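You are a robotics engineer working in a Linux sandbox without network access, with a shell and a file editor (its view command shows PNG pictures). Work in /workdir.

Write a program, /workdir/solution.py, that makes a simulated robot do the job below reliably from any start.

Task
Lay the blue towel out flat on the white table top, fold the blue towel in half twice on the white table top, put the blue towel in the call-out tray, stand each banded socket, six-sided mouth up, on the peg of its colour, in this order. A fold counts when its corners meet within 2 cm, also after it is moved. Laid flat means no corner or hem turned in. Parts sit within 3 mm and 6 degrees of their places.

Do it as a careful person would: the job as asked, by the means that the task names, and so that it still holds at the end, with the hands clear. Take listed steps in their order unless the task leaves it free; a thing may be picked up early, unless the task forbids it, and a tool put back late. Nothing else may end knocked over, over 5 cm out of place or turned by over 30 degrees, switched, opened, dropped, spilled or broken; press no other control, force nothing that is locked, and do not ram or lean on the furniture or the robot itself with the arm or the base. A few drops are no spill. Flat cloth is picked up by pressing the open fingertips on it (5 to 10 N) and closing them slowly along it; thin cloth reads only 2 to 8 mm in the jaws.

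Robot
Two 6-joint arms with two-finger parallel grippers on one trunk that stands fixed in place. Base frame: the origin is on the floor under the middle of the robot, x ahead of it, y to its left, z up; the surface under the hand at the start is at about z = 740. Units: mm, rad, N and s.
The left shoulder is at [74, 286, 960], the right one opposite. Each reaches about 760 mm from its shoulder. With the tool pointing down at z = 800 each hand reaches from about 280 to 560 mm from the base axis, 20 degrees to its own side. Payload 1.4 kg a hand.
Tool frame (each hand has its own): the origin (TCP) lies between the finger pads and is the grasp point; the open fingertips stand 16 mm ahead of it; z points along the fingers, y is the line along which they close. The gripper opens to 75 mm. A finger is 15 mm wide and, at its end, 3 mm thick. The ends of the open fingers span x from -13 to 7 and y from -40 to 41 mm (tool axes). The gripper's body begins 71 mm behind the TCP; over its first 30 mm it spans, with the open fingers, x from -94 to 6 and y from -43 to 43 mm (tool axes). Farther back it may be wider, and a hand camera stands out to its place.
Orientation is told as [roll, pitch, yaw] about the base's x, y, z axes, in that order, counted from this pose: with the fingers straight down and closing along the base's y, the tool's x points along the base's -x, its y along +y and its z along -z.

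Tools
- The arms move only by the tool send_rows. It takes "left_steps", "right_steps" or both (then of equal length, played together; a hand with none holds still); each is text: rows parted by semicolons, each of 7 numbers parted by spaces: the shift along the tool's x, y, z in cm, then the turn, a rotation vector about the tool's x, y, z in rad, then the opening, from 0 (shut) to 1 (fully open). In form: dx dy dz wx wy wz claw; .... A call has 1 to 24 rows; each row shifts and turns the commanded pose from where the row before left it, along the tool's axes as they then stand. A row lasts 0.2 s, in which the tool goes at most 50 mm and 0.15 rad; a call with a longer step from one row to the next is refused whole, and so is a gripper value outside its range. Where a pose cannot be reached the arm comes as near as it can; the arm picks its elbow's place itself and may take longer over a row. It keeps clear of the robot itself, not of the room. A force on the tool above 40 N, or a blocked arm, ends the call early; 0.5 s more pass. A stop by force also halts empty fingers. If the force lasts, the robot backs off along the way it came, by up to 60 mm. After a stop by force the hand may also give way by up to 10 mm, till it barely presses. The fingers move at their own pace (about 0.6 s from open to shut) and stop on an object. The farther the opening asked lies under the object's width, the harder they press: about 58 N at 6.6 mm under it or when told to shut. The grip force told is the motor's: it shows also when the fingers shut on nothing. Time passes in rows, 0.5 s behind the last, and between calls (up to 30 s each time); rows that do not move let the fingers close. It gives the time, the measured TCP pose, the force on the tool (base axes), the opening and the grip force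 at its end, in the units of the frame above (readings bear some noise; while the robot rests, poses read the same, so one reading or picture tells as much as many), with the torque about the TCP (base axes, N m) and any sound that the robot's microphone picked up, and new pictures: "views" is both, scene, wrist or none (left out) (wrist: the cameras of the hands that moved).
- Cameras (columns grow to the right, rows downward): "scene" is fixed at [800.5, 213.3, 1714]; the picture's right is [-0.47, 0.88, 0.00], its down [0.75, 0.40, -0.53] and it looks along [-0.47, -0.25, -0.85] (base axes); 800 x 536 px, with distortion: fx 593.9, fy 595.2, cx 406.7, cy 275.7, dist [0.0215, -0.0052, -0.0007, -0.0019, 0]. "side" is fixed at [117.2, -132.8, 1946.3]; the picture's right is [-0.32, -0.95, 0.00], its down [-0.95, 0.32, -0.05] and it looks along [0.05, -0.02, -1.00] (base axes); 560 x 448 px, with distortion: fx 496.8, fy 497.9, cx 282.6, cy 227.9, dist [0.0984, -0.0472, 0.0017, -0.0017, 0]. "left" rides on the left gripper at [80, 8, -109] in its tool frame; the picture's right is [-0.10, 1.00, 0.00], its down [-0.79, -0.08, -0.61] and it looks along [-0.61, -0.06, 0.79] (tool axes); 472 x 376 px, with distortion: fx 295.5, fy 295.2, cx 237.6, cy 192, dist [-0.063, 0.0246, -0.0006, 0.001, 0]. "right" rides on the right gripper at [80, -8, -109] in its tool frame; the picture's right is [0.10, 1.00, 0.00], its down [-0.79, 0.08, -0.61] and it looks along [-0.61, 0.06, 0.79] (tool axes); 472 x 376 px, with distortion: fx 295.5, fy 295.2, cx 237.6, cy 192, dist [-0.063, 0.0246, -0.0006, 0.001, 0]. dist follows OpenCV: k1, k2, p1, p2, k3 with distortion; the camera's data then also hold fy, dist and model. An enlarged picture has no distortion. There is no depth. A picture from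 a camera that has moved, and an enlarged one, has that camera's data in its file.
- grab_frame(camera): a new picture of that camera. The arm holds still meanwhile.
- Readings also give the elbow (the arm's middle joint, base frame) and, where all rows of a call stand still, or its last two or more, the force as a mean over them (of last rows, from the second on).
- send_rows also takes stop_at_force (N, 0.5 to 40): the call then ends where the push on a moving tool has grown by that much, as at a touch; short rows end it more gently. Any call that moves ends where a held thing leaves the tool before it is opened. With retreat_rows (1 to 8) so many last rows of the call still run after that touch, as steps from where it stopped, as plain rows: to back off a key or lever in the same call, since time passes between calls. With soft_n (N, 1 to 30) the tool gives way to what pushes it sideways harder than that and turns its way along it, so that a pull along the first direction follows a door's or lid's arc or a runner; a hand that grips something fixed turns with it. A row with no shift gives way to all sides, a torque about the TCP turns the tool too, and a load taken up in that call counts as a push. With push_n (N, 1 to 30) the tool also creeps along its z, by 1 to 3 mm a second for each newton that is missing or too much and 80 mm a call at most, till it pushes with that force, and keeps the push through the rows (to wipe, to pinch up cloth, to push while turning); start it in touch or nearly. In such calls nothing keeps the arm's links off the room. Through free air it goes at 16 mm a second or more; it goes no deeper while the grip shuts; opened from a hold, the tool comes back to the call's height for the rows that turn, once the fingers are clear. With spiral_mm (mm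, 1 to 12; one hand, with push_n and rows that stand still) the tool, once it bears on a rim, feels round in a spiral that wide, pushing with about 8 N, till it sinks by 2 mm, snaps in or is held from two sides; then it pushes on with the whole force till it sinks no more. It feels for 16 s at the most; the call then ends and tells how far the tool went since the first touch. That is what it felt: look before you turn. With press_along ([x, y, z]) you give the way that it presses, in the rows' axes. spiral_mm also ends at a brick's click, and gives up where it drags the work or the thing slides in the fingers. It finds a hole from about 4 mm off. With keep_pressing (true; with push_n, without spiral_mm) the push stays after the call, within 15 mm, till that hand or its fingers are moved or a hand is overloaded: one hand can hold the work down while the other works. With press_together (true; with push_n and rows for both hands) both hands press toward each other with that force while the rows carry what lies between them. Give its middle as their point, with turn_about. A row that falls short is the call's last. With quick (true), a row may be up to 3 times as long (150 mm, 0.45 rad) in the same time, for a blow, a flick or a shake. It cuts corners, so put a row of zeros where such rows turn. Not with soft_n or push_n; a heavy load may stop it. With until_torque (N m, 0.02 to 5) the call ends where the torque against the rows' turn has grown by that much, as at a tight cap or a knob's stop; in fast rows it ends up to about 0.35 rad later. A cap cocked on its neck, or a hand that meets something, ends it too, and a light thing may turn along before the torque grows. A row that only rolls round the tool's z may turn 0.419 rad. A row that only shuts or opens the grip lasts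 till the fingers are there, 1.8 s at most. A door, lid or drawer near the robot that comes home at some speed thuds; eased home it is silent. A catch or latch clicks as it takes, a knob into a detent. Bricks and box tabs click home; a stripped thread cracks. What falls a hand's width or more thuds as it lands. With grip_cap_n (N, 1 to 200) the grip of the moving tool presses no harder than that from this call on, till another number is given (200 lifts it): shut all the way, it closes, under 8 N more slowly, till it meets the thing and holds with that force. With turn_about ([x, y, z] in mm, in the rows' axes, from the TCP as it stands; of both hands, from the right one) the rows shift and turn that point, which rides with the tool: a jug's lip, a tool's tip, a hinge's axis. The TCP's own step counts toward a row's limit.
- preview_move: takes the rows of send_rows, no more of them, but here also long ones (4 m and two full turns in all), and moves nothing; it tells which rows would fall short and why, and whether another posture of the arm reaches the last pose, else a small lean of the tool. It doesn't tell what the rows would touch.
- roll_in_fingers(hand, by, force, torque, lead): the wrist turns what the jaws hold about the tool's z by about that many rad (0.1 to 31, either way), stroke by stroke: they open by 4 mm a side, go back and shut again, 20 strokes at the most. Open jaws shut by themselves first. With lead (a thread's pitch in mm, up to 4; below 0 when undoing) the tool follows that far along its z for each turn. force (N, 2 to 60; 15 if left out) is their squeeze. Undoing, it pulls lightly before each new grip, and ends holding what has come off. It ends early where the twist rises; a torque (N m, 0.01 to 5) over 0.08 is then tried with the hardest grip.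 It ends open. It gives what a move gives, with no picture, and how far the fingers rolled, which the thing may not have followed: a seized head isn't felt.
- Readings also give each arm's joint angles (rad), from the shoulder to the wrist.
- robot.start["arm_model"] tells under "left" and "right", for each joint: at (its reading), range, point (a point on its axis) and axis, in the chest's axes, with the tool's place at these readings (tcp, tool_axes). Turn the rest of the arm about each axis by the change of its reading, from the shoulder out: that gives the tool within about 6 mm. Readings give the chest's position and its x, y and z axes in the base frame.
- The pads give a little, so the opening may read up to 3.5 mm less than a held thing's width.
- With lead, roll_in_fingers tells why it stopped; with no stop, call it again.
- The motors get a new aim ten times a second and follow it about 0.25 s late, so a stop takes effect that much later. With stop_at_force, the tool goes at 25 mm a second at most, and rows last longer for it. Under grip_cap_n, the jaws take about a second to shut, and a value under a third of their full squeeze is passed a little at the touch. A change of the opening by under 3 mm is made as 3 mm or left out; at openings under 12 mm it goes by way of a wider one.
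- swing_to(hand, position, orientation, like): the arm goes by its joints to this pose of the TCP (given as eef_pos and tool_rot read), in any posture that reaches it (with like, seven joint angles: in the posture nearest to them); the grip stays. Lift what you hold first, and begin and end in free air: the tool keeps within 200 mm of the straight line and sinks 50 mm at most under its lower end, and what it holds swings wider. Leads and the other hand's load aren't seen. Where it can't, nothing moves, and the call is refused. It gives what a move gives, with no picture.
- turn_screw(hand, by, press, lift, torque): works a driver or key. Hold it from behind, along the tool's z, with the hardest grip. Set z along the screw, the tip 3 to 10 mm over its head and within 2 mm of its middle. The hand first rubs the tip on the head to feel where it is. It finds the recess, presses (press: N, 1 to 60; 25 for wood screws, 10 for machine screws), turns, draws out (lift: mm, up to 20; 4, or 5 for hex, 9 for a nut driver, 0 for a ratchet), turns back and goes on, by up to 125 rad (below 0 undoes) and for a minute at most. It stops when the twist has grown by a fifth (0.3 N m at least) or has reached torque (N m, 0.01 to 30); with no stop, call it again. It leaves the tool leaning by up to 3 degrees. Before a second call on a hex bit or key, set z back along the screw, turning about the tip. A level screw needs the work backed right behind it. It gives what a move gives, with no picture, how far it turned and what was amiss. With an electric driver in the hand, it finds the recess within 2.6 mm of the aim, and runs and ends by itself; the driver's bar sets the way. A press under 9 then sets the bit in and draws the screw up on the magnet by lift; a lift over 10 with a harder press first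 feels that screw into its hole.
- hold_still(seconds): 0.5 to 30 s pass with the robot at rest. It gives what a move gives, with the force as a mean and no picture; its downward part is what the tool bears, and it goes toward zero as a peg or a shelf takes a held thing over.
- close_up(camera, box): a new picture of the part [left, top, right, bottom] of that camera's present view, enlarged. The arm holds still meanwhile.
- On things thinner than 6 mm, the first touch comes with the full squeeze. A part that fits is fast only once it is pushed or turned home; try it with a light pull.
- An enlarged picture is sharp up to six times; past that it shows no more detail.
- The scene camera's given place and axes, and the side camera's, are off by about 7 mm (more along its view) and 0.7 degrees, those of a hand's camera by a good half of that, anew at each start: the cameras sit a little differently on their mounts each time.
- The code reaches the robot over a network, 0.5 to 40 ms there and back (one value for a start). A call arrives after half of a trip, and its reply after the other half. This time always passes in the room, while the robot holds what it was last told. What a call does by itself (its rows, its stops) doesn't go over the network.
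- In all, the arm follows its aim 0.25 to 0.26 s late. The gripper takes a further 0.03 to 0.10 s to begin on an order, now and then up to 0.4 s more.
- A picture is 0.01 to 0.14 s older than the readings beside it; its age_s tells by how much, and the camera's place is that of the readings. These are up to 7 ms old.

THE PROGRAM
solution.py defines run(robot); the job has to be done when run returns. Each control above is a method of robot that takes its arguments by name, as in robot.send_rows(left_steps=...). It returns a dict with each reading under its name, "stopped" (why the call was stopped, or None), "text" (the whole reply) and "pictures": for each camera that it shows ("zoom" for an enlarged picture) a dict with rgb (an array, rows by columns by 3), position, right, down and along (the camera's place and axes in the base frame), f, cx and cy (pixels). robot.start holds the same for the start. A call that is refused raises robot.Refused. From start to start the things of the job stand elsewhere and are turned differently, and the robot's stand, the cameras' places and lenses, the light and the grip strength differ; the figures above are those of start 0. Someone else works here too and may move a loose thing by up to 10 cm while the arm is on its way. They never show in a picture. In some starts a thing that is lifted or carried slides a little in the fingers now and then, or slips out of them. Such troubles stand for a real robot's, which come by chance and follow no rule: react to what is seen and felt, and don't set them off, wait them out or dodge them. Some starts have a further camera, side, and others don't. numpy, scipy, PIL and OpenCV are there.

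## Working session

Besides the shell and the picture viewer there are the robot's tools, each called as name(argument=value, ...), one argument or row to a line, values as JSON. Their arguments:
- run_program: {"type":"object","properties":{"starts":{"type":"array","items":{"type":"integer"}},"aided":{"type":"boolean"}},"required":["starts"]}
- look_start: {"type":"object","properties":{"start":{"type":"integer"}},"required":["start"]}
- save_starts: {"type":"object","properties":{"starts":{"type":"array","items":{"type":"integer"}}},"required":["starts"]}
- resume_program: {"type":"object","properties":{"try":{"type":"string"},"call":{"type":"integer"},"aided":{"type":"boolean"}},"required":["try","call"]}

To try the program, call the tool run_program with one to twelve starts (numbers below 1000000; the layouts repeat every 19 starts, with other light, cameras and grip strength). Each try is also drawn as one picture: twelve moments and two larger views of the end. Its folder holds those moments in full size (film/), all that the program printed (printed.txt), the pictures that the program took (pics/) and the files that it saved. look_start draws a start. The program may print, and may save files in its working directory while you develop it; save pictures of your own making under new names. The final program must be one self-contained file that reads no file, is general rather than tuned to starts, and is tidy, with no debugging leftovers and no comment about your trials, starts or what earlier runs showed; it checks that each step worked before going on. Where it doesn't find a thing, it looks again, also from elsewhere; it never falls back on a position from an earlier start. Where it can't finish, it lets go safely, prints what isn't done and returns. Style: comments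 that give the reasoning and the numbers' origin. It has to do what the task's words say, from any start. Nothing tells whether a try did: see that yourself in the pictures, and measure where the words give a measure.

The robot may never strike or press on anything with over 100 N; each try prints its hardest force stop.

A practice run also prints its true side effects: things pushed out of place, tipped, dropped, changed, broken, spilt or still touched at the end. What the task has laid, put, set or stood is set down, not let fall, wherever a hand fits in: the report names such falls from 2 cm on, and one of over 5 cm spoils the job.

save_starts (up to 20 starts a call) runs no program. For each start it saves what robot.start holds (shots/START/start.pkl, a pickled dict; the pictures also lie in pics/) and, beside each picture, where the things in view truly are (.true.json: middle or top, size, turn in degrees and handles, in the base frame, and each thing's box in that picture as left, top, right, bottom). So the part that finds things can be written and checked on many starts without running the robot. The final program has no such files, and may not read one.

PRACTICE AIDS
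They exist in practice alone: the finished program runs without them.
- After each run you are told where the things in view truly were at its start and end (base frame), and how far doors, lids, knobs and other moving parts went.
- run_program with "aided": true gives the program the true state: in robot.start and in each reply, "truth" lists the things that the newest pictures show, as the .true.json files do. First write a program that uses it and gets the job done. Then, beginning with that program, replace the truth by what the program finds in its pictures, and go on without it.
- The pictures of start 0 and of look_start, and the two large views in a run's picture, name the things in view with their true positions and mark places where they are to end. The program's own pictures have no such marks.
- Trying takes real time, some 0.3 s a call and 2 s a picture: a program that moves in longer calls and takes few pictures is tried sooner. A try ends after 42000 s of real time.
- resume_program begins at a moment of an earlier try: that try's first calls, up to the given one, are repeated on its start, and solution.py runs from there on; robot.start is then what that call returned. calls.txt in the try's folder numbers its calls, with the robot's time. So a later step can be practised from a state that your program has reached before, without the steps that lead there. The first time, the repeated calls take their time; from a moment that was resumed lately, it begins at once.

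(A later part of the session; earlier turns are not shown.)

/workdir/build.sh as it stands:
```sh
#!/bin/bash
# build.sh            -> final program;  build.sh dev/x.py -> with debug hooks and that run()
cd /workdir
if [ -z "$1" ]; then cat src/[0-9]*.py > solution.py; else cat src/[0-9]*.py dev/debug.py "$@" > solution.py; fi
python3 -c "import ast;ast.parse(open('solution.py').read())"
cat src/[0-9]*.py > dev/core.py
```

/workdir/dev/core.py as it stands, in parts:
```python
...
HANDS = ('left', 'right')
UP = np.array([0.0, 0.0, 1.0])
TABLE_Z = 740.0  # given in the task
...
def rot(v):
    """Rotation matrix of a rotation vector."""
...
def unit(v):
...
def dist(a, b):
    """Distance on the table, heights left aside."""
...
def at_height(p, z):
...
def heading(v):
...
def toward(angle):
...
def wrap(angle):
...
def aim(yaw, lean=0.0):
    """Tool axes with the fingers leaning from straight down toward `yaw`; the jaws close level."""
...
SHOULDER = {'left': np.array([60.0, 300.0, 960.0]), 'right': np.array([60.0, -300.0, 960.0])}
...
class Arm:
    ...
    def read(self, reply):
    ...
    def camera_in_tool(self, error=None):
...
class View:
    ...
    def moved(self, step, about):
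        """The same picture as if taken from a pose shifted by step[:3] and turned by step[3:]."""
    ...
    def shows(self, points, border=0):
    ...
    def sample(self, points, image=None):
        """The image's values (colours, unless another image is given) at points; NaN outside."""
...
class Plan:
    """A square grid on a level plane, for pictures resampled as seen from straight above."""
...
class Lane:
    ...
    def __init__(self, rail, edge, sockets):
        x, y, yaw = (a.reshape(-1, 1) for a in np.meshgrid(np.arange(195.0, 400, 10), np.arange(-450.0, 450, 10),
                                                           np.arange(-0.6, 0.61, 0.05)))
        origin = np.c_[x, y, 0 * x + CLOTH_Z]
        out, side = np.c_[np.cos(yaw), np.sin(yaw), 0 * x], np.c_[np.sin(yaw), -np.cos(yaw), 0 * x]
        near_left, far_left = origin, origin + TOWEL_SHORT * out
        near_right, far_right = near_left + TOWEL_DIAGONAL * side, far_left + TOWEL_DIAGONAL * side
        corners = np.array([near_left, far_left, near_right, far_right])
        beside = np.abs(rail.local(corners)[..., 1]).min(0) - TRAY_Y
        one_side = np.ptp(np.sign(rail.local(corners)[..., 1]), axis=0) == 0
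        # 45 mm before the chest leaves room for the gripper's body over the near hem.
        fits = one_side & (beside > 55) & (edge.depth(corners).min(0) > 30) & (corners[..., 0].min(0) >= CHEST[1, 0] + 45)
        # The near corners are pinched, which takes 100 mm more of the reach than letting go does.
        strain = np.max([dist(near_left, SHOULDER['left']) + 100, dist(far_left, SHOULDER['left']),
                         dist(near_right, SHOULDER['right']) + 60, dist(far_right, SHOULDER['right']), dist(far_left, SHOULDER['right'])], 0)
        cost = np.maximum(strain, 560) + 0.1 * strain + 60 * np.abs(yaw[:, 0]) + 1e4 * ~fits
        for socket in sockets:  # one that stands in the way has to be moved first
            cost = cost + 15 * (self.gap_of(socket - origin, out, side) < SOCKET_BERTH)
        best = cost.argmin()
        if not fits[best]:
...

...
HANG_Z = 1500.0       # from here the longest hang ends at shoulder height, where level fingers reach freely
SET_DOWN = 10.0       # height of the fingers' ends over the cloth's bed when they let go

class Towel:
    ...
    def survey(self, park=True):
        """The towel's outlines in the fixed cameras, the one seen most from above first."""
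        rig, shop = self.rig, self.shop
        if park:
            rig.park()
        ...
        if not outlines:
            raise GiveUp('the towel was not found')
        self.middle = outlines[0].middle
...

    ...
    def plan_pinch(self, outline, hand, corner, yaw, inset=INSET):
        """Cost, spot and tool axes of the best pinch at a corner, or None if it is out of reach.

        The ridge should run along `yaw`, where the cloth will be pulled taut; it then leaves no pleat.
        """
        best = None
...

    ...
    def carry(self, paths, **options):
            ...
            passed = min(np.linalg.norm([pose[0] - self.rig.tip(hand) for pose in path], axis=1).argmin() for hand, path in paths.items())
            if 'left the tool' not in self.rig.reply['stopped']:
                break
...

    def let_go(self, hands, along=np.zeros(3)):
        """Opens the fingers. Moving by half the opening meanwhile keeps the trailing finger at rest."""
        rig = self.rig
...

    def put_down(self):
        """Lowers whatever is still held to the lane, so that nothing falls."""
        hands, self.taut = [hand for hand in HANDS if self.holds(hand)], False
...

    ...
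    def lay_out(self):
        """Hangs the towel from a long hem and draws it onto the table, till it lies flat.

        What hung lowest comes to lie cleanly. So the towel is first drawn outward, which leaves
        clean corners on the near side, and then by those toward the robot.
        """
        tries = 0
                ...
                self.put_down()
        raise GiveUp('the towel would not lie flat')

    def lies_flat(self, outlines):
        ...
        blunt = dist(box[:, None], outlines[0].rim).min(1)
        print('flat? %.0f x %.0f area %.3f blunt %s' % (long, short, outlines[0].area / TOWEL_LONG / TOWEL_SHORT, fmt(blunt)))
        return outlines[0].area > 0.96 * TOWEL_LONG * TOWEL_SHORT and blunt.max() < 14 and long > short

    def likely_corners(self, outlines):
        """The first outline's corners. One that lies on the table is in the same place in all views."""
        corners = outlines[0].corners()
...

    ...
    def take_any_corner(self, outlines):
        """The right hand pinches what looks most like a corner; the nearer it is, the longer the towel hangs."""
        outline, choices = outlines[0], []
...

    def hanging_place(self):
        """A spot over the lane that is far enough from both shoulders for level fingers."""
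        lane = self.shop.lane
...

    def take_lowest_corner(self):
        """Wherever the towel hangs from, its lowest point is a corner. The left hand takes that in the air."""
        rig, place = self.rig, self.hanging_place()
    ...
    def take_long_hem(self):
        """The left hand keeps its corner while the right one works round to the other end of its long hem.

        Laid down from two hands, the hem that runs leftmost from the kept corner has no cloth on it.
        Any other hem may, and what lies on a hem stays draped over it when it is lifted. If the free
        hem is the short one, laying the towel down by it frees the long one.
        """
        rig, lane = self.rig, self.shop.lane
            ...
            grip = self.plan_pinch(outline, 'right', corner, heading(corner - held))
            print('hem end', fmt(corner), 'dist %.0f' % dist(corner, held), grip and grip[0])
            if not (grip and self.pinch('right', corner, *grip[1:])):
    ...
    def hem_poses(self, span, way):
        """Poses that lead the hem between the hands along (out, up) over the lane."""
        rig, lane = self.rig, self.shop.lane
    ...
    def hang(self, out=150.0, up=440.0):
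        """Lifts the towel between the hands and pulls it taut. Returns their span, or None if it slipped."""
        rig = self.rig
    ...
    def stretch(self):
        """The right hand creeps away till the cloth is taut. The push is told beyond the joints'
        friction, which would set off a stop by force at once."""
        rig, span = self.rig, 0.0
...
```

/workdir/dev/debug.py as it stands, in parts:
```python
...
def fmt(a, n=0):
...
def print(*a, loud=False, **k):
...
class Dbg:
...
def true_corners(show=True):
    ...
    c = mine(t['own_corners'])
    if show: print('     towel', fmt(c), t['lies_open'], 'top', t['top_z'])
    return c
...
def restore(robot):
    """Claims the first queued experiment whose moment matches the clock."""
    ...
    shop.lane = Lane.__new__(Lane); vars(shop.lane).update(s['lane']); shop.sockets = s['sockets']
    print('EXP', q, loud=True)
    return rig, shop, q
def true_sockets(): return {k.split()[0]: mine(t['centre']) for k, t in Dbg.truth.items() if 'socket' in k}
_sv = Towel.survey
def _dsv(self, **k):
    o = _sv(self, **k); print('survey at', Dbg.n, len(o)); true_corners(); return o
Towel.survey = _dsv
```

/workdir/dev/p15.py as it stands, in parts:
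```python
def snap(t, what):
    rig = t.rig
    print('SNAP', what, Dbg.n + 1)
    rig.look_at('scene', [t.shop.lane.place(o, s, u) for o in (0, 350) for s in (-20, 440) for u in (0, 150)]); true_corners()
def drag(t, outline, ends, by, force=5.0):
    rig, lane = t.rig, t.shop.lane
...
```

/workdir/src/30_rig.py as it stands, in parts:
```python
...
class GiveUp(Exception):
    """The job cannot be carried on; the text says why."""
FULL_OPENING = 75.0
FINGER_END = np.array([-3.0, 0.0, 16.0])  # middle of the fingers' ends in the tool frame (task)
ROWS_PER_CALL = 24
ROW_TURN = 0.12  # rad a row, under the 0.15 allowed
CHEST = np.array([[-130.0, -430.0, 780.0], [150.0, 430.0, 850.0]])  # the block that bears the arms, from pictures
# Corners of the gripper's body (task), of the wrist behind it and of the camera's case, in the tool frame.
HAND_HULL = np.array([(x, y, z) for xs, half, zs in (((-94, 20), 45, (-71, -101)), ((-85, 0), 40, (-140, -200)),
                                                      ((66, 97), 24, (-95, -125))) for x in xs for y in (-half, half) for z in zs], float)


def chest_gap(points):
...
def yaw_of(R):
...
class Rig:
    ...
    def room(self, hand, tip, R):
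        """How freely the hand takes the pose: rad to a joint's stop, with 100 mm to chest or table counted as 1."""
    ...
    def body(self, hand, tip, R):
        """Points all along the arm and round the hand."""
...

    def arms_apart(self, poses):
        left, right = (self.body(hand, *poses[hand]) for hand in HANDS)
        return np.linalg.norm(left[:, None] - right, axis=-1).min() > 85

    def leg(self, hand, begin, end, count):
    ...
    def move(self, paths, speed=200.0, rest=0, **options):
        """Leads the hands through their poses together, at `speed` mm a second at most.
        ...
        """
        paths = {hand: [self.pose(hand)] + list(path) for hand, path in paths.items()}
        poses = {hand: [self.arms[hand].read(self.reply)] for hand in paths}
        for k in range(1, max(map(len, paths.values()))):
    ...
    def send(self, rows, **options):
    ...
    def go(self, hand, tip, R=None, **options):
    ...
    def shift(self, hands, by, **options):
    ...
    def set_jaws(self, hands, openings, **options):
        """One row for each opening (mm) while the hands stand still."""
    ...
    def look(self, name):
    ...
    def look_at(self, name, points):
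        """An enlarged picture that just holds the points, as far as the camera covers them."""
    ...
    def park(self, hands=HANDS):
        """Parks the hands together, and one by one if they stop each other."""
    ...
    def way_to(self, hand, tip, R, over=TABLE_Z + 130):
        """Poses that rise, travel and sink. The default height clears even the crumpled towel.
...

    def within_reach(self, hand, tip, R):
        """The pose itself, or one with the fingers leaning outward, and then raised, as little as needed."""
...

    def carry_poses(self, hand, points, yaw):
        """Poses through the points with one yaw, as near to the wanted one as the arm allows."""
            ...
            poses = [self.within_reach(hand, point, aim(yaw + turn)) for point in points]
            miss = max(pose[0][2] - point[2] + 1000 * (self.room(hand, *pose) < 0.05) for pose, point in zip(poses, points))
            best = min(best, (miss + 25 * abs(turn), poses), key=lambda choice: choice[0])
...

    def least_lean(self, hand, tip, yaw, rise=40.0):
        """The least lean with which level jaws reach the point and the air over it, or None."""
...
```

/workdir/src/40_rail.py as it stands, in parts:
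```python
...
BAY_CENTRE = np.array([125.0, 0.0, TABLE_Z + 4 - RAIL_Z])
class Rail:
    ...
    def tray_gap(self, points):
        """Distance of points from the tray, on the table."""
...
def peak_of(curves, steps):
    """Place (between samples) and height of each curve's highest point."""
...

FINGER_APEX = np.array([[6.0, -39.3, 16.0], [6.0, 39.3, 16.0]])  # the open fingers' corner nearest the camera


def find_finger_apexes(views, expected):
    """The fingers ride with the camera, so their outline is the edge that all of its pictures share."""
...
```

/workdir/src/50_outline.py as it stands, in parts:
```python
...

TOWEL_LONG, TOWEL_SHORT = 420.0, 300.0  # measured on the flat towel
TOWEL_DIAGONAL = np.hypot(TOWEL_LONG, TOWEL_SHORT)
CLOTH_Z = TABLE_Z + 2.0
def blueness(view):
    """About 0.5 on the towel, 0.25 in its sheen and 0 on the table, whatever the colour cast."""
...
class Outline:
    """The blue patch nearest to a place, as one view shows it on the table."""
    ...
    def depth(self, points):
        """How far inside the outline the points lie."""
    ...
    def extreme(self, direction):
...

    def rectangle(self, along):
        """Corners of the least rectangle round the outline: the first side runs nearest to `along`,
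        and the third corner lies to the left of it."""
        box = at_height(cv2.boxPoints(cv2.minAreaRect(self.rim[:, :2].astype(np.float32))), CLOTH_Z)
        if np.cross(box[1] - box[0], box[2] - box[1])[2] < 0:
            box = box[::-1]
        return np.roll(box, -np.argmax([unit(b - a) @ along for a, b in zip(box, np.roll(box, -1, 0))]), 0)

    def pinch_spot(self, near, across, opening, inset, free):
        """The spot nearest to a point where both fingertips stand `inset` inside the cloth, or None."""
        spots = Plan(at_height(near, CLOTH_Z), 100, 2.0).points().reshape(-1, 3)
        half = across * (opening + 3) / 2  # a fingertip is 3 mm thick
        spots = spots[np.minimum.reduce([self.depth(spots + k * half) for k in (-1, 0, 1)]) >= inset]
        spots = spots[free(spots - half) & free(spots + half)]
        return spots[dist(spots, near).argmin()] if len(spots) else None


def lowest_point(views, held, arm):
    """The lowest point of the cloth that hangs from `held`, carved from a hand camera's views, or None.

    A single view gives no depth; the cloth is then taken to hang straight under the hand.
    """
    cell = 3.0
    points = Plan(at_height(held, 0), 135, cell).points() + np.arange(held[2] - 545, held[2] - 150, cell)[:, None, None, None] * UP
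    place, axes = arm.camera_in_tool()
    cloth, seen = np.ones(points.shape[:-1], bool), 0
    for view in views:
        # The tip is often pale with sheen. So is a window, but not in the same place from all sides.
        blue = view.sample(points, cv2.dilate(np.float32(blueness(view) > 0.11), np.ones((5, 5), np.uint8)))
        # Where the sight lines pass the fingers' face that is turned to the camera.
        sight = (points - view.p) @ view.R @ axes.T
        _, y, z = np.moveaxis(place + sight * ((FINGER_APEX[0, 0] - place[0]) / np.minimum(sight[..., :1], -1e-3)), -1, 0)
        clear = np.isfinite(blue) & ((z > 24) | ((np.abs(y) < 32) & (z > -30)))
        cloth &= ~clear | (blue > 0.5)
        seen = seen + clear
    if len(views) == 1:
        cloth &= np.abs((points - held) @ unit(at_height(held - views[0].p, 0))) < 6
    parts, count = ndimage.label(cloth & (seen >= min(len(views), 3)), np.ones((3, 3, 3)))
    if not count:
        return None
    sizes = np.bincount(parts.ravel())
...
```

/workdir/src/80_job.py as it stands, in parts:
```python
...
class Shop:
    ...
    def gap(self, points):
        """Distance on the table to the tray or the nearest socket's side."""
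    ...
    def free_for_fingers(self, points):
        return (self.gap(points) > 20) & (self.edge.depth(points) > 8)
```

View /workdir/tmp/a.png

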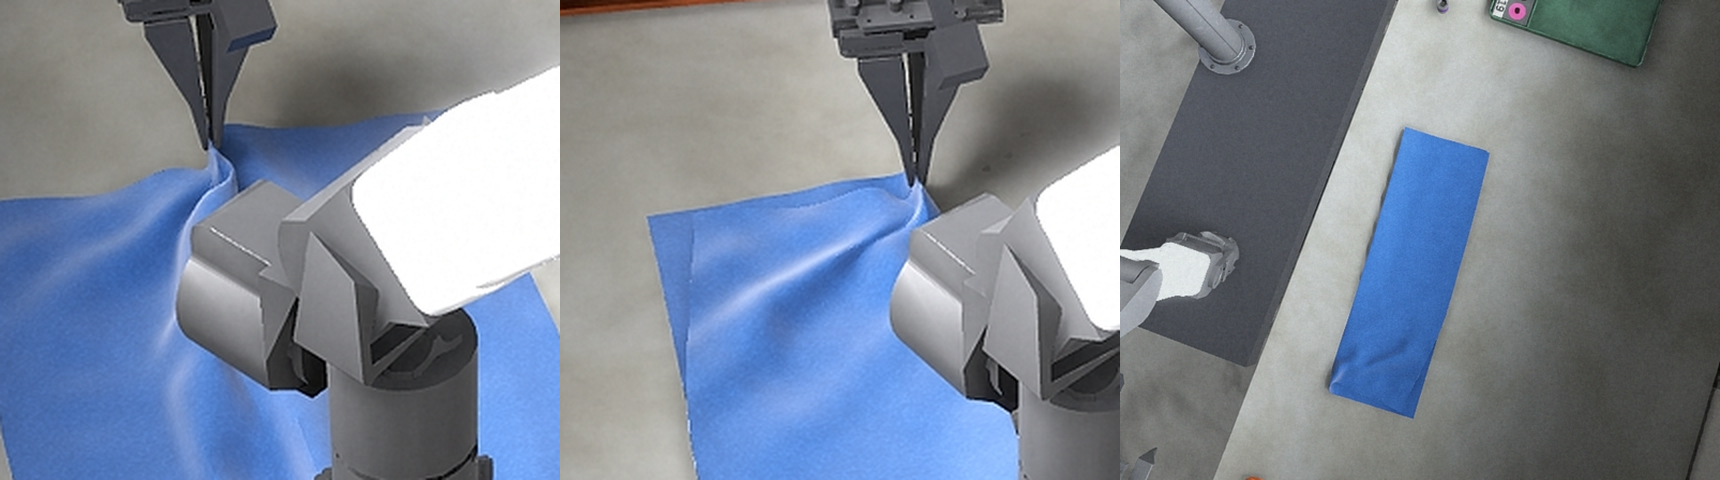

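```bash
cd /workdir && python3 - <<'E'
import re
def sub(p, a, b, n=1):
    s=open(p).read(); assert a in s, (p, a[:60]); open(p,'w').write(s.replace(a,b,n))
# ---------------- rig
p='src/30_rig.py'
sub(p,'''# Corners of the gripper's body (task), of the wrist behind it and of the camera's case, in the tool frame.
HAND_HULL = np.array([(x, y, z) for xs, half, zs in (((-94, 20), 45, (-71, -101)), ((-85, 0), 40, (-140, -200)),
                                                      ((66, 97), 24, (-95, -125))) for x in xs for y in (-half, half) for z in zs], float)
''','''# Points on the gripper's body (task), on the wrist behind it and on the camera's case, in the tool frame.
HAND_HULL = np.array([(x, y, z) for xs, ys, zs in (((-94, -37, 20), (-45, 0, 45), (-71, -101)), ((-85, 0), (-40, 40), (-140, -200)),
                                                   ((66, 97), (-24, 24), (-95, -125))) for x in xs for y in ys for z in zs], float)
''')
sub(p,'''    def arms_apart(self, poses):
        left, right = (self.body(hand, *poses[hand]) for hand in HANDS)
        return np.linalg.norm(left[:, None] - right, axis=-1).min() > 85
''','''    def arm_gap(self, poses):
        """Between the two arms. Under some 45 mm the robot holds them back, and does not tell."""
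        left, right = (self.body(hand, *(poses.get(hand) or self.pose(hand))) for hand in HANDS)
        return np.linalg.norm(left[:, None] - right, axis=-1).min()
''')
sub(p,'''        paths = {hand: [self.pose(hand)] + list(path) for hand, path in paths.items()}
''','''        paths = {hand: [self.pose(hand)] + [self.within_reach(hand, *pose, margin=0.0) for pose in path] for hand, path in paths.items()}
''')
s=open(p).read()
a=s.index("    def within_reach"); b=s.index("    def carry_poses")
s=s[:a]+'''    def within_reach(self, hand, tip, R, margin=0.08):
        """The pose itself, or one with the fingers leaning outward, then raised, then drawn in, as little as needed."""
        outward = unit(at_height(tip - SHOULDER[hand], 0))
        for short in (0, 25, 50, 100):
            for rise in range(0, 100, 12):
                for lean in np.arange(0, 1.5, 0.05):
                    pose = tip + rise * UP - short * outward, rot(np.cross(outward, UP) * lean) @ R
                    if self.room(hand, *pose) > margin:
                        return pose
        return tip, R

    def reached(self, hand, tip):
        return np.linalg.norm(self.tip(hand) - tip) < 15  # the soft joints rest up to a centimetre off (task)

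    def clear_of_fingers(self, hand, view, points):
        """Which points the hand's camera sees past its open fingers."""
        place, axes = self.arms[hand].camera_in_tool()
        sight = (points - view.p) @ view.R @ axes.T
        # Where the sight lines pass the fingers' face that is turned to the camera.
        _, y, z = np.moveaxis(place + sight * ((FINGER_APEX[0, 0] - place[0]) / np.minimum(sight[..., :1], -1e-3)), -1, 0)
        return view.shows(points) & ((z > 24) | ((np.abs(y) < 32) & (z > -30)))

'''+s[b:]
s=s.replace("miss = max(pose[0][2] - point[2] + 1000 * (self.room(hand, *pose) < 0.05) for pose, point in zip(poses, points))",
 "miss = max(np.linalg.norm(pose[0] - point) + 1000 * (self.room(hand, *pose) < 0.05) for pose, point in zip(poses, points))")
a=s.index("    def least_lean")
s=s[:a]+'''    def least_lean(self, hand, points, yaw):
        """The least lean with which level jaws reach all the points, or None."""
        for lean in list(np.arange(0, 0.85, 0.05)) + [-0.1, -0.2, -0.3]:
            if all(self.room(hand, point, aim(yaw, lean)) > 0.06 for point in points):
                return lean
        return None
'''
s=s.replace('''FINGER_END = np.array([-3.0, 0.0, 16.0])  # middle of the fingers' ends in the tool frame (task)
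''','''FINGER_END = np.array([-3.0, 0.0, 16.0])  # middle of the fingers' ends in the tool frame (task)
FINGER_APEX = np.array([[6.0, -39.3, 16.0], [6.0, 39.3, 16.0]])  # the open fingers' corners nearest the camera
''')
open(p,'w').write(s)
sub('src/40_rail.py','''FINGER_APEX = np.array([[6.0, -39.3, 16.0], [6.0, 39.3, 16.0]])  # the open fingers' corner nearest the camera


''','')
# ---------------- outline
p='src/50_outline.py'
sub(p,"TOWEL_LONG, TOWEL_SHORT = 420.0, 300.0","TOWEL_LONG, TOWEL_SHORT = 432.0, 294.0")
s=open(p).read()
a=s.index("    def rectangle"); b=s.index("def lowest_point")
s=s[:a]+'''    def rectangle(self, along):
        """Where the hems of a four-sided outline meet. The first side runs nearest to `along`, and the
        third corner lies to the left of it."""
        box = at_height(cv2.boxPoints(cv2.minAreaRect(self.rim[:, :2].astype(np.float32))), CLOTH_Z)
        if np.cross(box[1] - box[0], box[2] - box[1])[2] < 0:
            box = box[::-1]
        box = np.roll(box, -np.argmax([unit(b - a) @ along for a, b in zip(box, np.roll(box, -1, 0))]), 0)
        corners = []
        for k, corner in enumerate(box):
            ways = unit(box[k - 1] - corner), unit(box[(k + 1) % 4] - corner)
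            u, v = ((self.rim - corner) @ way for way in ways)
            hems = u[(v > 20) & (v < 75) & (u < v)], v[(u > 20) & (u < 75) & (v < u)]
            corners.append(corner + sum(way * (np.median(hem) if len(hem) else 0) for way, hem in zip(ways, hems)))
        return np.array(corners)

    def pinch_spot(self, near, R, opening, inset, free):
        """The spot nearest to a point where both fingertips stand `inset` inside the cloth, or None."""
        spots = Plan(at_height(near, CLOTH_Z), 100, 2.0).points().reshape(-1, 3)
        half = R[:, 1] * (opening + 3) / 2  # a fingertip is 3 mm thick and 15 wide
        wide = np.cross(R[:, 1], UP) * 7.5
        spots = spots[np.minimum.reduce([self.depth(spots + k * half + j * wide) for k in (-1, 0, 1) for j in (-1, 1)]) >= inset]
        behind = -R[:, 2] * 35 / -R[2, 2]  # where the fingers pass the height of a socket
        spots = spots[np.all([free(spots + k * half + j * behind) for k in (-1, 1) for j in (0, 1)], 0)]
        return spots[dist(spots, near).argmin()] if len(spots) else None

    def as_seen(self, spot, view, clear):
        """Where a hand's camera shows a spot of this outline, or None if the towel has been moved."""
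        rim = ndimage.gaussian_filter1d(self.rim, 3.0, axis=0, mode='wrap')
        normals = np.cross(np.roll(rim, -4, 0) - np.roll(rim, 4, 0), UP)[::4]
        rim, normals = rim[::4], normals / np.linalg.norm(normals, axis=1, keepdims=True)
        normals *= np.sign(np.mean(self.depth(rim - 4 * normals) - self.depth(rim + 4 * normals)))
        across = np.arange(-20, 20.1, 0.5)
        lines = rim[:, None] + normals[:, None] * across[:, None]
        shown = clear(lines).all(1)
        if shown.sum() < 20:
            return None
        rim, normals = rim[shown], normals[shown]
        offset, fall = peak_of(-ndimage.gaussian_filter1d(view.sample(lines[shown], blueness(view)), 2.0, order=1, axis=1), across)
        found, nadir = rim + normals * offset[:, None], at_height(view.p, CLOTH_Z)
        spread = np.array([8.0, 8.0, 0.02, 0.025])  # shift, turn, and scale from an error in the camera's height

        def misfit(x):
            placed = spot + (rim - spot) @ rot([0, 0, x[2]]).T + [x[0], x[1], 0]
            return np.r_[((nadir + (placed - nadir) * (1 + x[3]) - found) * normals).sum(1) * (fall > 0.01) / 2, x / spread]

        fit = least_squares(misfit, np.zeros(4), loss='soft_l1', x_scale=spread)
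        agree = (np.abs(fit.fun[:-4]) < 2) & (fall > 0.01)
        print('as_seen', fmt(fit.x, 3), len(agree), '%.2f' % agree.mean())
        return spot + [fit.x[0], fit.x[1], 0] if agree.mean() > 0.6 else None


'''+s[b:]
a=s.index("def lowest_point"); b=s.index("    if len(views) == 1:")
s=s[:a]+'''def lowest_point(views, held, clear_of_fingers):
    """The lowest point of the cloth that hangs from `held`, carved from a hand camera's views, or None.

    A single view gives no depth; the cloth is then taken to hang straight under the hand.
    """
    cell = 3.0
    points = Plan(at_height(held, 0), 135, cell).points() + np.arange(held[2] - 545, held[2] - 150, cell)[:, None, None, None] * UP
    cloth, seen = np.ones(points.shape[:-1], bool), 0
    for view in views:
        # The tip is often pale with sheen. So is a window, but not in the same place from all sides.
        blue = view.sample(points, cv2.dilate(np.float32(blueness(view) > 0.11), np.ones((5, 5), np.uint8)))
        clear = clear_of_fingers(view, points)
        cloth &= ~clear | (blue > 0.5)
        seen = seen + clear
'''+s[b:]
open(p,'w').write(s)
E
cat > src/60_towel.py <<'E'


# ----------------------------------------------------------------------------------------------
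# Taking hold of the towel and letting it go
# ----------------------------------------------------------------------------------------------

PINCH_OPENING = 48.0  # the towel is stiff: between fingers much closer than 40 mm it does not buckle up
PINCH_FORCE = 7.0     # the task asks for 5 to 10 N
INSET = 9.0           # of the fingertips from the outline
HELD = INSET + 1.5 + PINCH_OPENING  # from the hem to where the cloth leaves the inner finger
SET_DOWN = 8.0        # height of the fingers' ends over the cloth's bed when they let go
SLOW = 60.0           # mm/s near things: the arm stops 0.25 s late, and at this pace stays well under 100 N
ARM_GAP = 60.0


class Cloth:
    def __init__(self, shop):
        self.shop, self.rig, self.lane = shop, shop.rig, shop.lane
        self.middle = shop.lane.place(TOWEL_SHORT / 2, 100)

    def survey(self, park=True):
        """The towel's outlines in the fixed cameras, the one seen most from above first."""
        rig, shop = self.rig, self.shop
        if park:
            rig.park()
        for half in (340, 520):
            square = [self.middle + (x, y, 0) for x in (-half, half) for y in (-half, half)]
            views = [rig.look_at(name, square) for name in rig.fixed]
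            outlines = [o for o in (Outline(view, self.middle, half + 100, shop.rail.covers) for view in views) if o.found]
            whole = [o for o in outlines if self.in_full_view(o)]
            if whole or not park:
                break
        outlines = sorted(whole or outlines, key=lambda o: -unit(o.view.p - o.middle)[2])
        if not outlines:
            raise GiveUp('the towel was not found')
        self.middle = outlines[0].middle
        return outlines

    def in_full_view(self, outline):
        arms = np.vstack([self.rig.body(hand, *self.rig.pose(hand)) for hand in HANDS])
        view, rim = outline.view, outline.rim[::10]
        sights = (rim - view.p) / np.linalg.norm(rim - view.p, axis=1, keepdims=True)
        return view.shows(rim, 3).all() and np.linalg.norm(np.cross(sights[:, None], arms - view.p), axis=-1).min() > 40

    def holds(self, hand):
        return self.rig.jaws[hand] == 0 and self.rig.opening(hand) > 0.7  # empty jaws read 0, cloth 1.3 mm or more

    def plan_pinch(self, outline, hand, corner, yaw):
        """Cost, spot and tool axes of the best pinch at a corner, or None if it is out of reach.

        The ridge should run along `yaw`, where the cloth will be pulled taut; it then leaves no pleat.
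        """
        rig, best = self.rig, None
        for turn in (0, 0.25, -0.25, 0.5, -0.5, 0.8, -0.8, 1.2, -1.2, 1.57):
            for flip in (0, np.pi):
                cost = 40 * abs(turn) + 8 * flip
                spot = outline.pinch_spot(corner, aim(yaw + turn), PINCH_OPENING, INSET, self.shop.free_for_fingers)
                if spot is None or (best and cost + dist(spot, corner) >= best[0]):
                    continue
                lean = rig.least_lean(hand, [spot, spot + 40 * UP], yaw + turn + flip)
                if lean is None:
                    continue
                R = aim(yaw + turn + flip, lean)
                cost += dist(spot, corner) + 25 * abs(lean)
                if (best is None or cost < best[0]) and min(rig.arm_gap({hand: (spot + up * UP, R)}) for up in (0, 65, 130)) > ARM_GAP:
                    best = cost, spot, R
        return best

    def hover(self, hand, spot, R, height):
        """Brings the open hand over a spot. Returns its camera's view, or None if it did not get there."""
        rig = self.rig
        rig.jaws[hand] = FULL_OPENING
        over = rig.within_reach(hand, at_height(spot, TABLE_Z + height), R)
        rig.move({hand: rig.way_to(hand, *over)}, speed=240, rest=1)
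        return rig.look(hand) if rig.reached(hand, over[0]) else None

    def pinch_corners(self, grips):
        """Takes the cloth at corners: {hand: (corner, spot, axes)}. The hands' own cameras settle the last
        millimetres, and show if the towel no longer lies as it was seen."""
        for opening, inset in ((PINCH_OPENING, INSET), (PINCH_OPENING + 8, INSET + 5)):
            poses = {}
            for hand, (corner, spot, R) in grips.items():
                if not self.holds(hand):
                    view = self.hover(hand, spot, R, 65)
                    near = view and Outline(view, spot, 130, self.shop.rail.covers, least_area=1200)
                    exact = near.pinch_spot(corner, R, opening, inset, self.shop.free_for_fingers) if near and near.found else None
                    if exact is None or dist(exact, spot) > 30:
                        return False
                    poses[hand] = at_height(exact, self.shop.bed(exact)), R
            if self.close_on(poses, opening):
                return True
        return False

    def pinch_at(self, outline, poses, height, opening=PINCH_OPENING):
        """Takes the flat or folded towel at given spots. `height` lets the hands' cameras see its hems."""
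        exact = {}
        for hand, (spot, R) in poses.items():
            view = self.hover(hand, spot, R, height)
            spot = view and outline.as_seen(spot, view, lambda points: self.rig.clear_of_fingers(hand, view, points))
            if spot is None:
                return False
            exact[hand] = at_height(spot, TABLE_Z), R
        return self.close_on(exact, opening)

    def pressing(self, hands, force):
        down = unit(sum(self.rig.axes(hand).T @ -UP for hand in hands))
        return dict(push_n=force, press_along=down.tolist())

    def close_on(self, poses, opening):
        rig, hands = self.rig, list(poses)
        rig.jaws.update({hand: opening for hand in hands})
        for height, speed in ((45, 150), (14, SLOW), (7, SLOW)):  # each step makes good what the last one fell short of
            goals = {hand: [(spot + height * UP, R)] for hand, (spot, R) in poses.items()}
            if rig.move(goals, speed=speed)['stopped'] or not all(rig.reached(hand, goals[hand][0][0]) for hand in hands):
                return False
        for hand in hands:
            rig.set_jaws(hand, [opening] * 8, **self.pressing([hand], PINCH_FORCE))
        rig.set_jaws(hands, list(np.linspace(opening, 0, 10)[1:]) + [0, 0], **self.pressing(hands, PINCH_FORCE))
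        return self.carry({hand: [(at_height(rig.tip(hand), spot[2] + 24), R)] for hand, (spot, R) in poses.items()}, speed=100)

    def carry(self, paths, **options):
        """Moves hands that hold cloth. Tells whether they got there and all still hold it."""
        for _ in range(6):
            stopped = self.rig.move(paths, **options)['stopped']
            if not (stopped and 'left the tool' in stopped and all(map(self.holds, paths))):
                break
            # A ridge that settles in the jaws can pass for a loss and end the call; go on from there.
            passed = min(np.linalg.norm([pose[0] - self.rig.tip(hand) for pose in path], axis=1).argmin() for hand, path in paths.items())
            paths = {hand: path[passed:] for hand, path in paths.items()}
        return not stopped and all(map(self.holds, paths))

    def let_go(self, hands, along=np.zeros(3)):
        """Opens the fingers. Moving by half the opening meanwhile keeps the trailing finger at rest."""
        rig = self.rig
        rig.jaws.update({hand: PINCH_OPENING for hand in hands})
        rig.shift(hands, along * PINCH_OPENING / 2, speed=SLOW, rest=2)
        rig.shift(hands, UP * 50, speed=120)

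    def spread(self, hands, along, opening, further):
        """Undoes a pinch: the fingertips press on the cloth, open, and wipe what is left of the ridge flat."""
        rig, press = self.rig, self.pressing(hands, 5.0)
        rig.set_jaws(hands, [0] * 6, **press)
        rig.jaws.update({hand: opening for hand in hands})
        steps = [(opening / 16, opening * k / 8) for k in range(1, 9)] + [(further / 5, opening)] * 5
        rig.send({hand: [np.r_[rig.axes(hand).T @ along * step / 10, 0, 0, 0, gap / FULL_OPENING] for step, gap in steps]
                  for hand in hands}, **press)
        rig.shift(hands, UP * 60, speed=120)

    def put_down(self):
        """Lowers whatever is still held to the lane, so that nothing falls."""
        rig, lane = self.rig, self.lane
        hands = [hand for hand in HANDS if self.holds(hand)]
        rig.park([hand for hand in HANDS if hand not in hands])
        paths = {}
        for hand in hands:
            tip, way = rig.tip(hand), []
            if tip[2] > TABLE_Z + 60 or lane.gap(tip) > 30:
                side = np.clip((tip - lane.origin) @ lane.side, 40, TOWEL_LONG)
                if lane.gap(tip) > 30:  # the hanging cloth must clear the tray and the sockets
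                    way = [at_height(tip, max(tip[2], TABLE_Z + 300)), lane.place(200, side, max(tip[2] - TABLE_Z, 300))]
                tip = lane.place(80, side)
            paths[hand] = rig.carry_poses(hand, way + [at_height(tip, CLOTH_Z + 2 * SET_DOWN)], yaw_of(rig.axes(hand)))
        if hands:
            self.carry(paths, speed=120)
            self.let_go(hands)

    def hem_poses(self, span, way, inset=15.0):
        """Poses that lead the hem between the hands along (out, up) over the lane."""
        rig, lane = self.rig, self.lane
        line = rig.tip('right') - rig.tip('left')
        turn = wrap(heading(lane.side) - heading(line)) if dist(line, [0, 0]) > 150 else 0.0
        return {hand: rig.carry_poses(hand, [lane.place(out, inset + side, up) for out, up in way],
                                      yaw_of(rig.axes(hand)) + turn if turn and hand == 'right' else heading(lane.side))
                for hand, side in zip(HANDS, (0, span))}
E
cat > src/62_lay.py <<'E'


# ----------------------------------------------------------------------------------------------
# Laying the towel out flat
# ----------------------------------------------------------------------------------------------

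BITE = 18.0      # how far over its tip a hanging corner is taken
HANG_Z = 1500.0  # from here the longest hang ends at shoulder height, where level fingers reach freely
DROP = TOWEL_SHORT - HELD  # how far the towel hangs under a pinched long hem


class Laying(Cloth):
    """Hangs the towel from a long hem and draws it onto the table, till it lies flat.

    What hung lowest comes to lie cleanly. So the towel is first drawn outward, which leaves
    clean corners on the near side, and then by those toward the robot.
    """

    def __init__(self, shop):
        super().__init__(shop)
        self.random = np.random.default_rng(0)  # varies the choice of corner, so that a failure is not repeated

    def lay_out(self):
        """Returns the flat towel's outline."""
        lane, tries, clean = self.lane, 0, False
        for _ in range(24):
            outlines = self.survey()
            outline = outlines[0]
            if self.lies_flat(outline):
                return outline
            ends = [outline.extreme(-lane.out + way * lane.side) for way in (-1, 1)]
            open_enough = outline.area > 0.55 * TOWEL_LONG * TOWEL_SHORT and dist(*ends) > 0.72 * TOWEL_LONG
            grips = [self.plan_pinch(outline, hand, end, heading(ends[1] - ends[0])) for hand, end in zip(HANDS, ends)] \
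                if open_enough and tries < 5 else [None]
            if all(grips):
                tries += 1
                corners = self.likely_corners(outlines)
                clean = clean and all(any(dist(c.point, end) < 12 and c.trust > 0.2 for c in corners) for end in ends)
                print('near hem', fmt(ends), '%.0f' % dist(*ends), clean)
                span = self.pinch_corners({hand: (end, *grip[1:]) for hand, end, grip in zip(HANDS, ends, grips)}) \
                    and self.hang(DROP + 70, taut=abs(dist(*ends) - TOWEL_LONG) < 10)
                final = clean and span and abs(span + 30 - TOWEL_LONG) < 25
            else:
                tries, final = 0, False
                span = self.take_any_corner(outlines) and self.take_lowest_corner() and self.take_long_hem()
            done = span and (self.lay_flat(span) if final else self.lay_outward(span))
            clean = done and not final
            if not done:
                print('FAILED')
                self.put_down()
        raise GiveUp('the towel would not lie flat')

    def lies_flat(self, outline):
        """A hem turned in makes a side short, a corner turned in leaves it blunt."""
        box = outline.rectangle(self.lane.side)
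        short_by = np.array([TOWEL_LONG, TOWEL_SHORT] * 2) - dist(box, np.roll(box, -1, 0))
        blunt = dist(box[:, None], outline.rim).min(1)
        print('flat? short by %s area %.3f blunt %s' % (fmt(short_by), outline.area / TOWEL_LONG / TOWEL_SHORT, fmt(blunt)))
        return outline.area > 0.975 * TOWEL_LONG * TOWEL_SHORT and np.abs(short_by).max() < 9 and blunt.max() < 8

    def likely_corners(self, outlines):
        """The first outline's corners. One that lies on the table is in the same place in all views."""
        corners = outlines[0].corners()
        for other in outlines[1:]:
            seconds = other.corners()
            for corner in corners:
                same = [c.trust for c in seconds if dist(c.point, corner.point) < 12]
                corner.trust = (corner.trust + max(same, default=0.0)) / 2
        return corners

    def take_any_corner(self, outlines):
        """The right hand pinches what looks most like a corner; the nearer it is, the longer the towel hangs."""
        outline, choices = outlines[0], []
        for corner in self.likely_corners(outlines):
            grip = self.plan_pinch(outline, 'right', corner.point, heading(corner.point - outline.middle) + np.pi / 2)
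            if grip:
                worth = corner.trust + dist(corner.point, outline.middle) / 300 - grip[0] / 200 + self.random.uniform(0, 0.2)
                choices.append((worth, corner.point, *grip[1:]))
        return bool(choices) and self.pinch_corners({'right': max(choices, key=lambda choice: choice[0])[1:]})

    def hanging_place(self):
        """A spot over the lane that is far enough from both shoulders for level fingers."""
        spots = np.array([self.lane.place(out, side) for out in range(100, 300, 20) for side in range(0, 400, 20)])
        cost = (np.abs(dist(spots, SHOULDER['left']) - 590) + 2 * np.maximum(320 - dist(spots, SHOULDER['right']), 0)
                + 2 * np.maximum(dist(spots, SHOULDER['right']) - 400, 0) + np.maximum(150 - self.shop.gap(spots), 0))
        return spots[cost.argmin()]

    def take_lowest_corner(self):
        """Wherever the towel hangs from, its lowest point is a corner. The left hand takes that in the air."""
        rig, place = self.rig, self.hanging_place()
        yaw = heading(place - SHOULDER['right'])
        if not self.carry({'right': [rig.within_reach('right', at_height(rig.tip('right'), TABLE_Z + 200), rig.axes('right')),
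                                     (at_height(place, 1200), aim(yaw, 1.1)), (at_height(place, HANG_Z), aim(yaw, 1.95))]}, speed=200):
            return False
        held = rig.tip('right')
        yaw = heading(held - SHOULDER['left'])
        lowest = at_height(held, 1030)
        for _ in range(3):
            rig.jaws['left'] = FULL_OPENING
            views = []
            for turn, back in ((0, 220), (-0.6, 190), (0.5, 190), (0, 90)):
                R = aim(yaw + turn, 1.5 if back > 100 else 1.6 + max(lowest[2] - 1020, 0) / 550)
                rig.move({'left': rig.way_to('left', lowest - back * R[:, 2], R)}, speed=240, rest=2)
                views.append(rig.look('left'))
                if turn >= 0:
                    lowest = lowest_point(views, held, lambda view, points: rig.clear_of_fingers('left', view, points))
                if lowest is None or not self.holds('right'):
                    return False
            print('lowest', fmt(lowest)); true_corners()
            rig.go('left', lowest + BITE * UP + 26 * R[:, 2], R, speed=100, rest=1)
            rig.set_jaws('left', [50, 25, 0, 0, 0])
            if self.holds('left'):
                return True
            rig.jaws['left'] = FULL_OPENING
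            rig.shift('left', -130 * R[:, 2])
        return False

    def take_long_hem(self):
        """The left hand keeps its corner while the right one works round to the other end of its long hem.

        Laid down from two hands, the hem that runs leftmost from the kept corner has no cloth on it.
        Any other hem may, and what lies on a hem stays draped over it when it is lifted. If the free
        hem is the short one, laying the towel down by it frees the long one. Returns the hands' span.
        """
        rig, lane = self.rig, self.lane
        span = self.hang(DROP + 100)
        for _ in range(3):
            short = span and span < TOWEL_SHORT
            first = self.lane_depth()
            # Under a diagonal the side corners hang 170 to 250 mm deep, under a short hem some 390.
            way = [(first, 440), (first, 410), (first - 110, 350), (40, 610 - first)] if short \
                else [(first, 290), (first, 255), (first - 150, 170), (60, 30), (40, 20)]
            if not (span and self.carry(self.hem_poses(span, way), speed=130)):
                return None
            self.let_go(['right'])
            rig.park(['right'])
            self.middle = lane.place(TOWEL_SHORT / 2, span / 2)
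            # Leaning, the left hand leaves room for the right one.
            held = rig.tip('left')
            poses = [(held + rise * UP, aim(heading(lane.side) + 0.5, lean)) for lean in (0.8, 0.6, 0.4) for rise in (0, 25)]
            if not self.carry({'left': [next((pose for pose in poses if rig.room('left', *pose) > 0.1), rig.pose('left'))]}):
                return None
            outline = self.survey(park=False)[0]
            rim = outline.rim[dist(outline.rim, held) > 150] - held
            if not len(rim):
                return None
            corner = outline.extreme(toward(max(np.arctan2(rim @ lane.out, rim @ lane.side)) + heading(lane.side) + 0.7))
            grip = self.plan_pinch(outline, 'right', corner, heading(corner - held))
            print('hem end', fmt(corner), 'dist %.0f' % dist(corner, held), grip and grip[0])
            if not (grip and self.pinch_corners({'right': (corner, *grip[1:])})):
                return None
            span = self.hang(440)
            if span is None or span > TOWEL_SHORT + 30:
                return span
        return None

    def hang(self, up, taut=False):
        """Lifts the towel between the hands and pulls it taut. Returns their span, or None if it slipped."""
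        rig = self.rig
        span = np.linalg.norm(rig.tip('right') - rig.tip('left')) - (0 if taut else 10)
        ends = self.hem_poses(span, [(150, up)])
        rise = max(TABLE_Z + 190 - min(rig.tip(hand)[2] for hand in HANDS), 0)
        if not self.carry({hand: [rig.within_reach(hand, rig.tip(hand) + rise * UP, rig.axes(hand))] + ends[hand] for hand in HANDS}, speed=170):
            return None
        span = span if taut else self.stretch()
        print('span', span); rig.look('scene'); true_corners()
        return span

    def stretch(self):
        """The right hand creeps away till the cloth is taut. The push is told beyond the joints'
        friction, which would set off a stop by force at once."""
        rig, span = self.rig, 0.0
        while all(map(self.holds, HANDS)):
            line = rig.tip('right') - rig.tip('left')
            if np.linalg.norm(line) < span + 12 or np.linalg.norm(line) > TOWEL_DIAGONAL:
                return np.linalg.norm(line) - 12  # this much the pull has stretched it
            span = np.linalg.norm(line)
            rig.set_jaws('right', [0] * 12, push_n=4.0, press_along=(rig.axes('right').T @ unit(line)).tolist())
        return None

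    def lane_depth(self):
        """How far out the hanging towel may meet the table; the tray and the left arm's reach limit that."""
        for out in range(410, 270, -10):
            point = self.lane.place(out, 15, DROP + 20)
            if self.shop.gap(self.lane.place(out, 0)) > 25 \
                    and np.allclose(self.rig.carry_poses('left', [point], heading(self.lane.side))[0][0], point):
                break
        return out

    def lay_outward(self, span):
        """The lower hem meets the table on a gentle slope, which turns it backward wherever it hangs
        between 170 and 260 mm deep. How the held hem lands does not matter."""
        last = min(self.lane_depth() - 40, 290)
        if not self.carry(self.hem_poses(span, [(0, 310), (0, 265), (140, 170), (last, 75), (last - 70, 20)]), speed=130):
            return False
        self.let_go(HANDS)
        self.middle = self.lane.place(TOWEL_SHORT / 2, span / 2)
        return True

    def lay_flat(self, span):
        """Draws the towel toward the robot. The hem hangs over the pinch's ridge like a flap; sinking
        a little backward at the end turns it forward, under the leading fingertips."""
        first = self.lane_depth()
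        last = max(first - 300, 65)
        touch = first - last - 190  # the rest of the way lays the hanging length down
        way = [(first, DROP + 40), (first, DROP + 18), (first - touch, DROP - 30), (last + 40, 62), (last, 50)]
        if not (self.carry(self.hem_poses(span, way), speed=130)
                and self.carry(self.hem_poses(span, [(last + 15, SET_DOWN)]), speed=SLOW)):
            return False
        self.spread(HANDS, -self.lane.out, PINCH_OPENING + 8, 45)
        self.middle = self.lane.place(TOWEL_SHORT / 2, span / 2)
        return True
E
cat > src/64_fold.py <<'E'


# ----------------------------------------------------------------------------------------------
# Folding the towel and putting it in the tray
# ----------------------------------------------------------------------------------------------

class Towel(Laying):
    """A fold is made by pinching the towel along its middle and lifting it: the ridge becomes the crease,
    and the halves hang corner to corner. Then it is drawn onto the table by the crease."""

    def fold_lengthwise(self, outline):
        rig, lane = self.rig, self.lane
        box = outline.rectangle(lane.side)
        # The far half comes to lie on top, and in that slides ahead of the other by twice this much.
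        ends = np.array([box[0] + box[3], box[1] + box[2]]) / 2 + Q.get('c1', 3.0) * lane.out
        along, inset = unit(ends[1] - ends[0]), 22.0
        spots = ends + np.outer([inset, -inset], along)
        span, drop = dist(*spots), (TOWEL_SHORT - PINCH_OPENING) / 2
        # Each hand keeps one lean all the way, so as not to wring the crease; that limits the way's length.
        for first in range(250, 160, -10):
            way = [(first, drop + 35), (first, drop + 16), (first - min(first - 140, 80), drop - 18), (60, 22), (40, SET_DOWN)]
            points = {hand: [lane.place(out, inset + side, up) for out, up in way] for hand, side in zip(HANDS, (0, span))}
            leans = {hand: rig.least_lean(hand, points[hand] + [spot, spot + 90 * UP], heading(lane.side)) for hand, spot in zip(HANDS, spots)}
            if None not in leans.values():
                break
        else:
            return False
        print('fold1', first, leans)
        if not self.pinch_at(outline, {hand: (spot, aim(heading(along), leans[hand])) for hand, spot in zip(HANDS, spots)}, 100):
            return False
        snap(self, 'pinched')
        if not self.carry({hand: [(at_height(rig.tip(hand), CLOTH_Z + drop + 40), rig.axes(hand))] for hand in HANDS}, speed=100):
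            return False
        snap(self, 'lifted')
        if not self.carry({hand: [(point, aim(heading(lane.side), leans[hand])) for point in points[hand]] for hand in HANDS}, speed=100):
            return False
        snap(self, 'laid')
        self.let_go(HANDS, -lane.out)
        self.middle = lane.place(100, TOWEL_LONG / 2)
        return True

    def fold_across(self, outline, carrier):
        """The right hand makes the second fold and lays it toward the hand that will take it to the tray."""
        rig, lane = self.rig, self.lane
        box = outline.rectangle(lane.side)
        forward = 1 if carrier == 'right' else -1
        along = unit(box[1] + box[2] - box[0] - box[3])
        spot = box.mean(0) - forward * Q.get('c2', 8.0) * along  # as above; the thicker halves slide farther
        drop = (TOWEL_LONG - PINCH_OPENING) / 2
        way = [(-125, drop + 35), (-125, drop + 14), (-45, drop - 24), (105, 25), (145, SET_DOWN + 3)]
        points = [lane.place(130, TOWEL_LONG / 2 + 30 + forward * side, up) for side, up in way]
        lean = rig.least_lean('right', points + [spot, spot + 180 * UP], heading(lane.out))
        print('fold2', lean)
        if lean is None or not self.pinch_at(outline, {'right': (spot, aim(heading(along) + np.pi / 2, lean))}, 180):
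            return False
        snap(self, 'pinched')
        if not self.carry({'right': [(at_height(rig.tip('right'), CLOTH_Z + drop + 40), rig.axes('right'))]}, speed=100):
            return False
        snap(self, 'lifted')
        if not self.carry({'right': [(point, aim(heading(lane.out), lean)) for point in points]}, speed=100):
            return False
        snap(self, 'laid')
        self.let_go(['right'], forward * lane.side)
        self.middle = points[-1] - 80 * forward * lane.side
        return True

    def is_folded(self, outline, sides):
        box = outline.rectangle(self.lane.side)
        over = dist(box, np.roll(box, -1, 0)) - np.tile(sides, 2)
        blunt = dist(box[:, None], outline.rim).min(1)
        print('folded? over', fmt(over), 'blunt', fmt(blunt), 'area %.3f' % (outline.area / np.prod(sides)))
        return True

    def carrier(self):
        return min(HANDS, key=lambda hand: dist(SHOULDER[hand], self.shop.rail.place(BAY_CENTRE)) + 120 * (hand == 'left'))

    def put_in_tray(self, outline, hand):
        """Pinches the packet beside its crease and draws it into the bay, the crease leading."""
        rig, lane, rail = self.rig, self.lane, self.shop.rail
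        box = outline.rectangle(lane.side)
        left, right = (box[0] + box[3]) / 2, (box[1] + box[2]) / 2
        crease, forward = (right, unit(right - left)) if hand == 'right' else (left, unit(left - right))
        opening = Q.get('o3', 52.0)
        spot = crease - forward * (Q.get('in3', 16.0) + opening / 2)
        yaw = heading(lane.out) + wrap(heading(right - left) - heading(lane.side))
        lean = rig.least_lean(hand, [spot, spot + 120 * UP], yaw)
        if lean is None or not self.pinch_at(outline, {hand: (spot, aim(yaw, lean))}, 120, opening):
            return False
        snap(self, 'pinched')
        drop = dist(left, right) - Q.get('in3', 16.0) - opening
        onward = rail.R[:, 1] * np.sign(rail.R[:, 1] @ forward)
        yaw += wrap(heading(onward) - heading(forward))
        way = [(-120, drop + 70), (-120, drop + 14), (-50, drop - 24), (45, 55), (70, 48)]
        points = [rail.place(BAY_CENTRE) + step * onward + up * UP for step, up in way]
        if not self.carry({hand: [(at_height(rig.tip(hand), points[0][2]), rig.axes(hand))]}, speed=100):
            return False
        snap(self, 'lifted')
        if not self.carry({hand: [rig.within_reach(hand, point, aim(yaw, lean)) for point in points]}, speed=120):
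            return False
        snap(self, 'laid')
        if not self.carry({hand: [rig.within_reach(hand, rail.place(BAY_CENTRE) + (70 - Q.get('back', 12)) * onward + 14 * UP, aim(yaw, lean))]}, speed=SLOW):
            return False
        self.spread([hand], onward, opening + 4, Q.get('further', 15))
        self.middle = rail.place(BAY_CENTRE)
        return True
E
python3 - <<'E'
p='/workdir/src/80_job.py'
s=open(p).read()
s+='''
    def bed(self, point):
        """Height of what cloth at a point lies on: the table, or the tray's floor."""
        return TABLE_Z + 4.0 * (self.rail.tray_gap(point) == 0)
'''
s=s.replace("(self.gap(points) > 20) & (self.edge.depth(points) > 8)","(self.gap(points) > 20) & (self.edge.depth(points) > 8) & (chest_gap(at_height(points, 800)) > 25)")
open(p,'w').write(s)
p='/workdir/dev/debug.py'
s=open(p).read()
s=s.replace("    print('EXP', q, loud=True)\n","    print('EXP', q, loud=True); Q.update(q)\n")
s=s.replace("_sv = Towel.survey","_sv = Cloth.survey").replace("Towel.survey = _dsv","Cloth.survey = _dsv")
s+='''Q = {}
def snap(t, what):
    rig = t.rig; c = np.mean([rig.tip(h) for h in HANDS if t.holds(h)] or [t.middle], 0)
    rig.look_at('scene', [at_height(c, z) + (x, y, 0) for x in (-200, 200) for y in (-260, 260) for z in (740, 850)]); print('SNAP', what, Dbg.n, end=''); true_corners()
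'''
s=s.replace("if show: print('     towel', fmt(c), t['lies_open'], 'top', t['top_z'])","if show: print('     towel', fmt(c), t['lies_open'], 'top', t['top_z'], 'apart', fmt(sorted(np.linalg.norm(c[i] - c[j]) for i in range(4) for j in range(i)), 0)[1:-1].split(',')[1::4])")
open(p,'w').write(s)
E
cat > dev/p16.py <<'E'
def folds(t, o, k=1):
    hand = t.carrier(); print('carrier', hand)
    if k <= 1:
        print('fold1', t.fold_lengthwise(o)); o = t.survey()[0]; t.is_folded(o, (TOWEL_LONG, TOWEL_SHORT / 2))
    if k <= 2:
        print('fold2', t.fold_across(o, hand)); o = t.survey()[0]; t.is_folded(o, (TOWEL_LONG / 2, TOWEL_SHORT / 2))
    print('tray', t.put_in_tray(o, hand)); o = t.survey()[0]; t.is_folded(o, (TOWEL_LONG / 2, TOWEL_SHORT / 2))
def run(robot):
    rig, shop, q = restore(robot); t = Towel(shop)
    o = t.survey()[0]; t.lies_flat(o)
    folds(t, o, q.get('stage', 1))
E
./build.sh dev/p16.py; sed -n '1p;38p;128p' runs/020_start11/calls.txt; wc -l runs/020_start11/calls.txt
```

```text
1 4.0 s send_rows
38 75.9 s send_rows
128 241.6 s close_up
169 runs/020_start11/calls.txt
```

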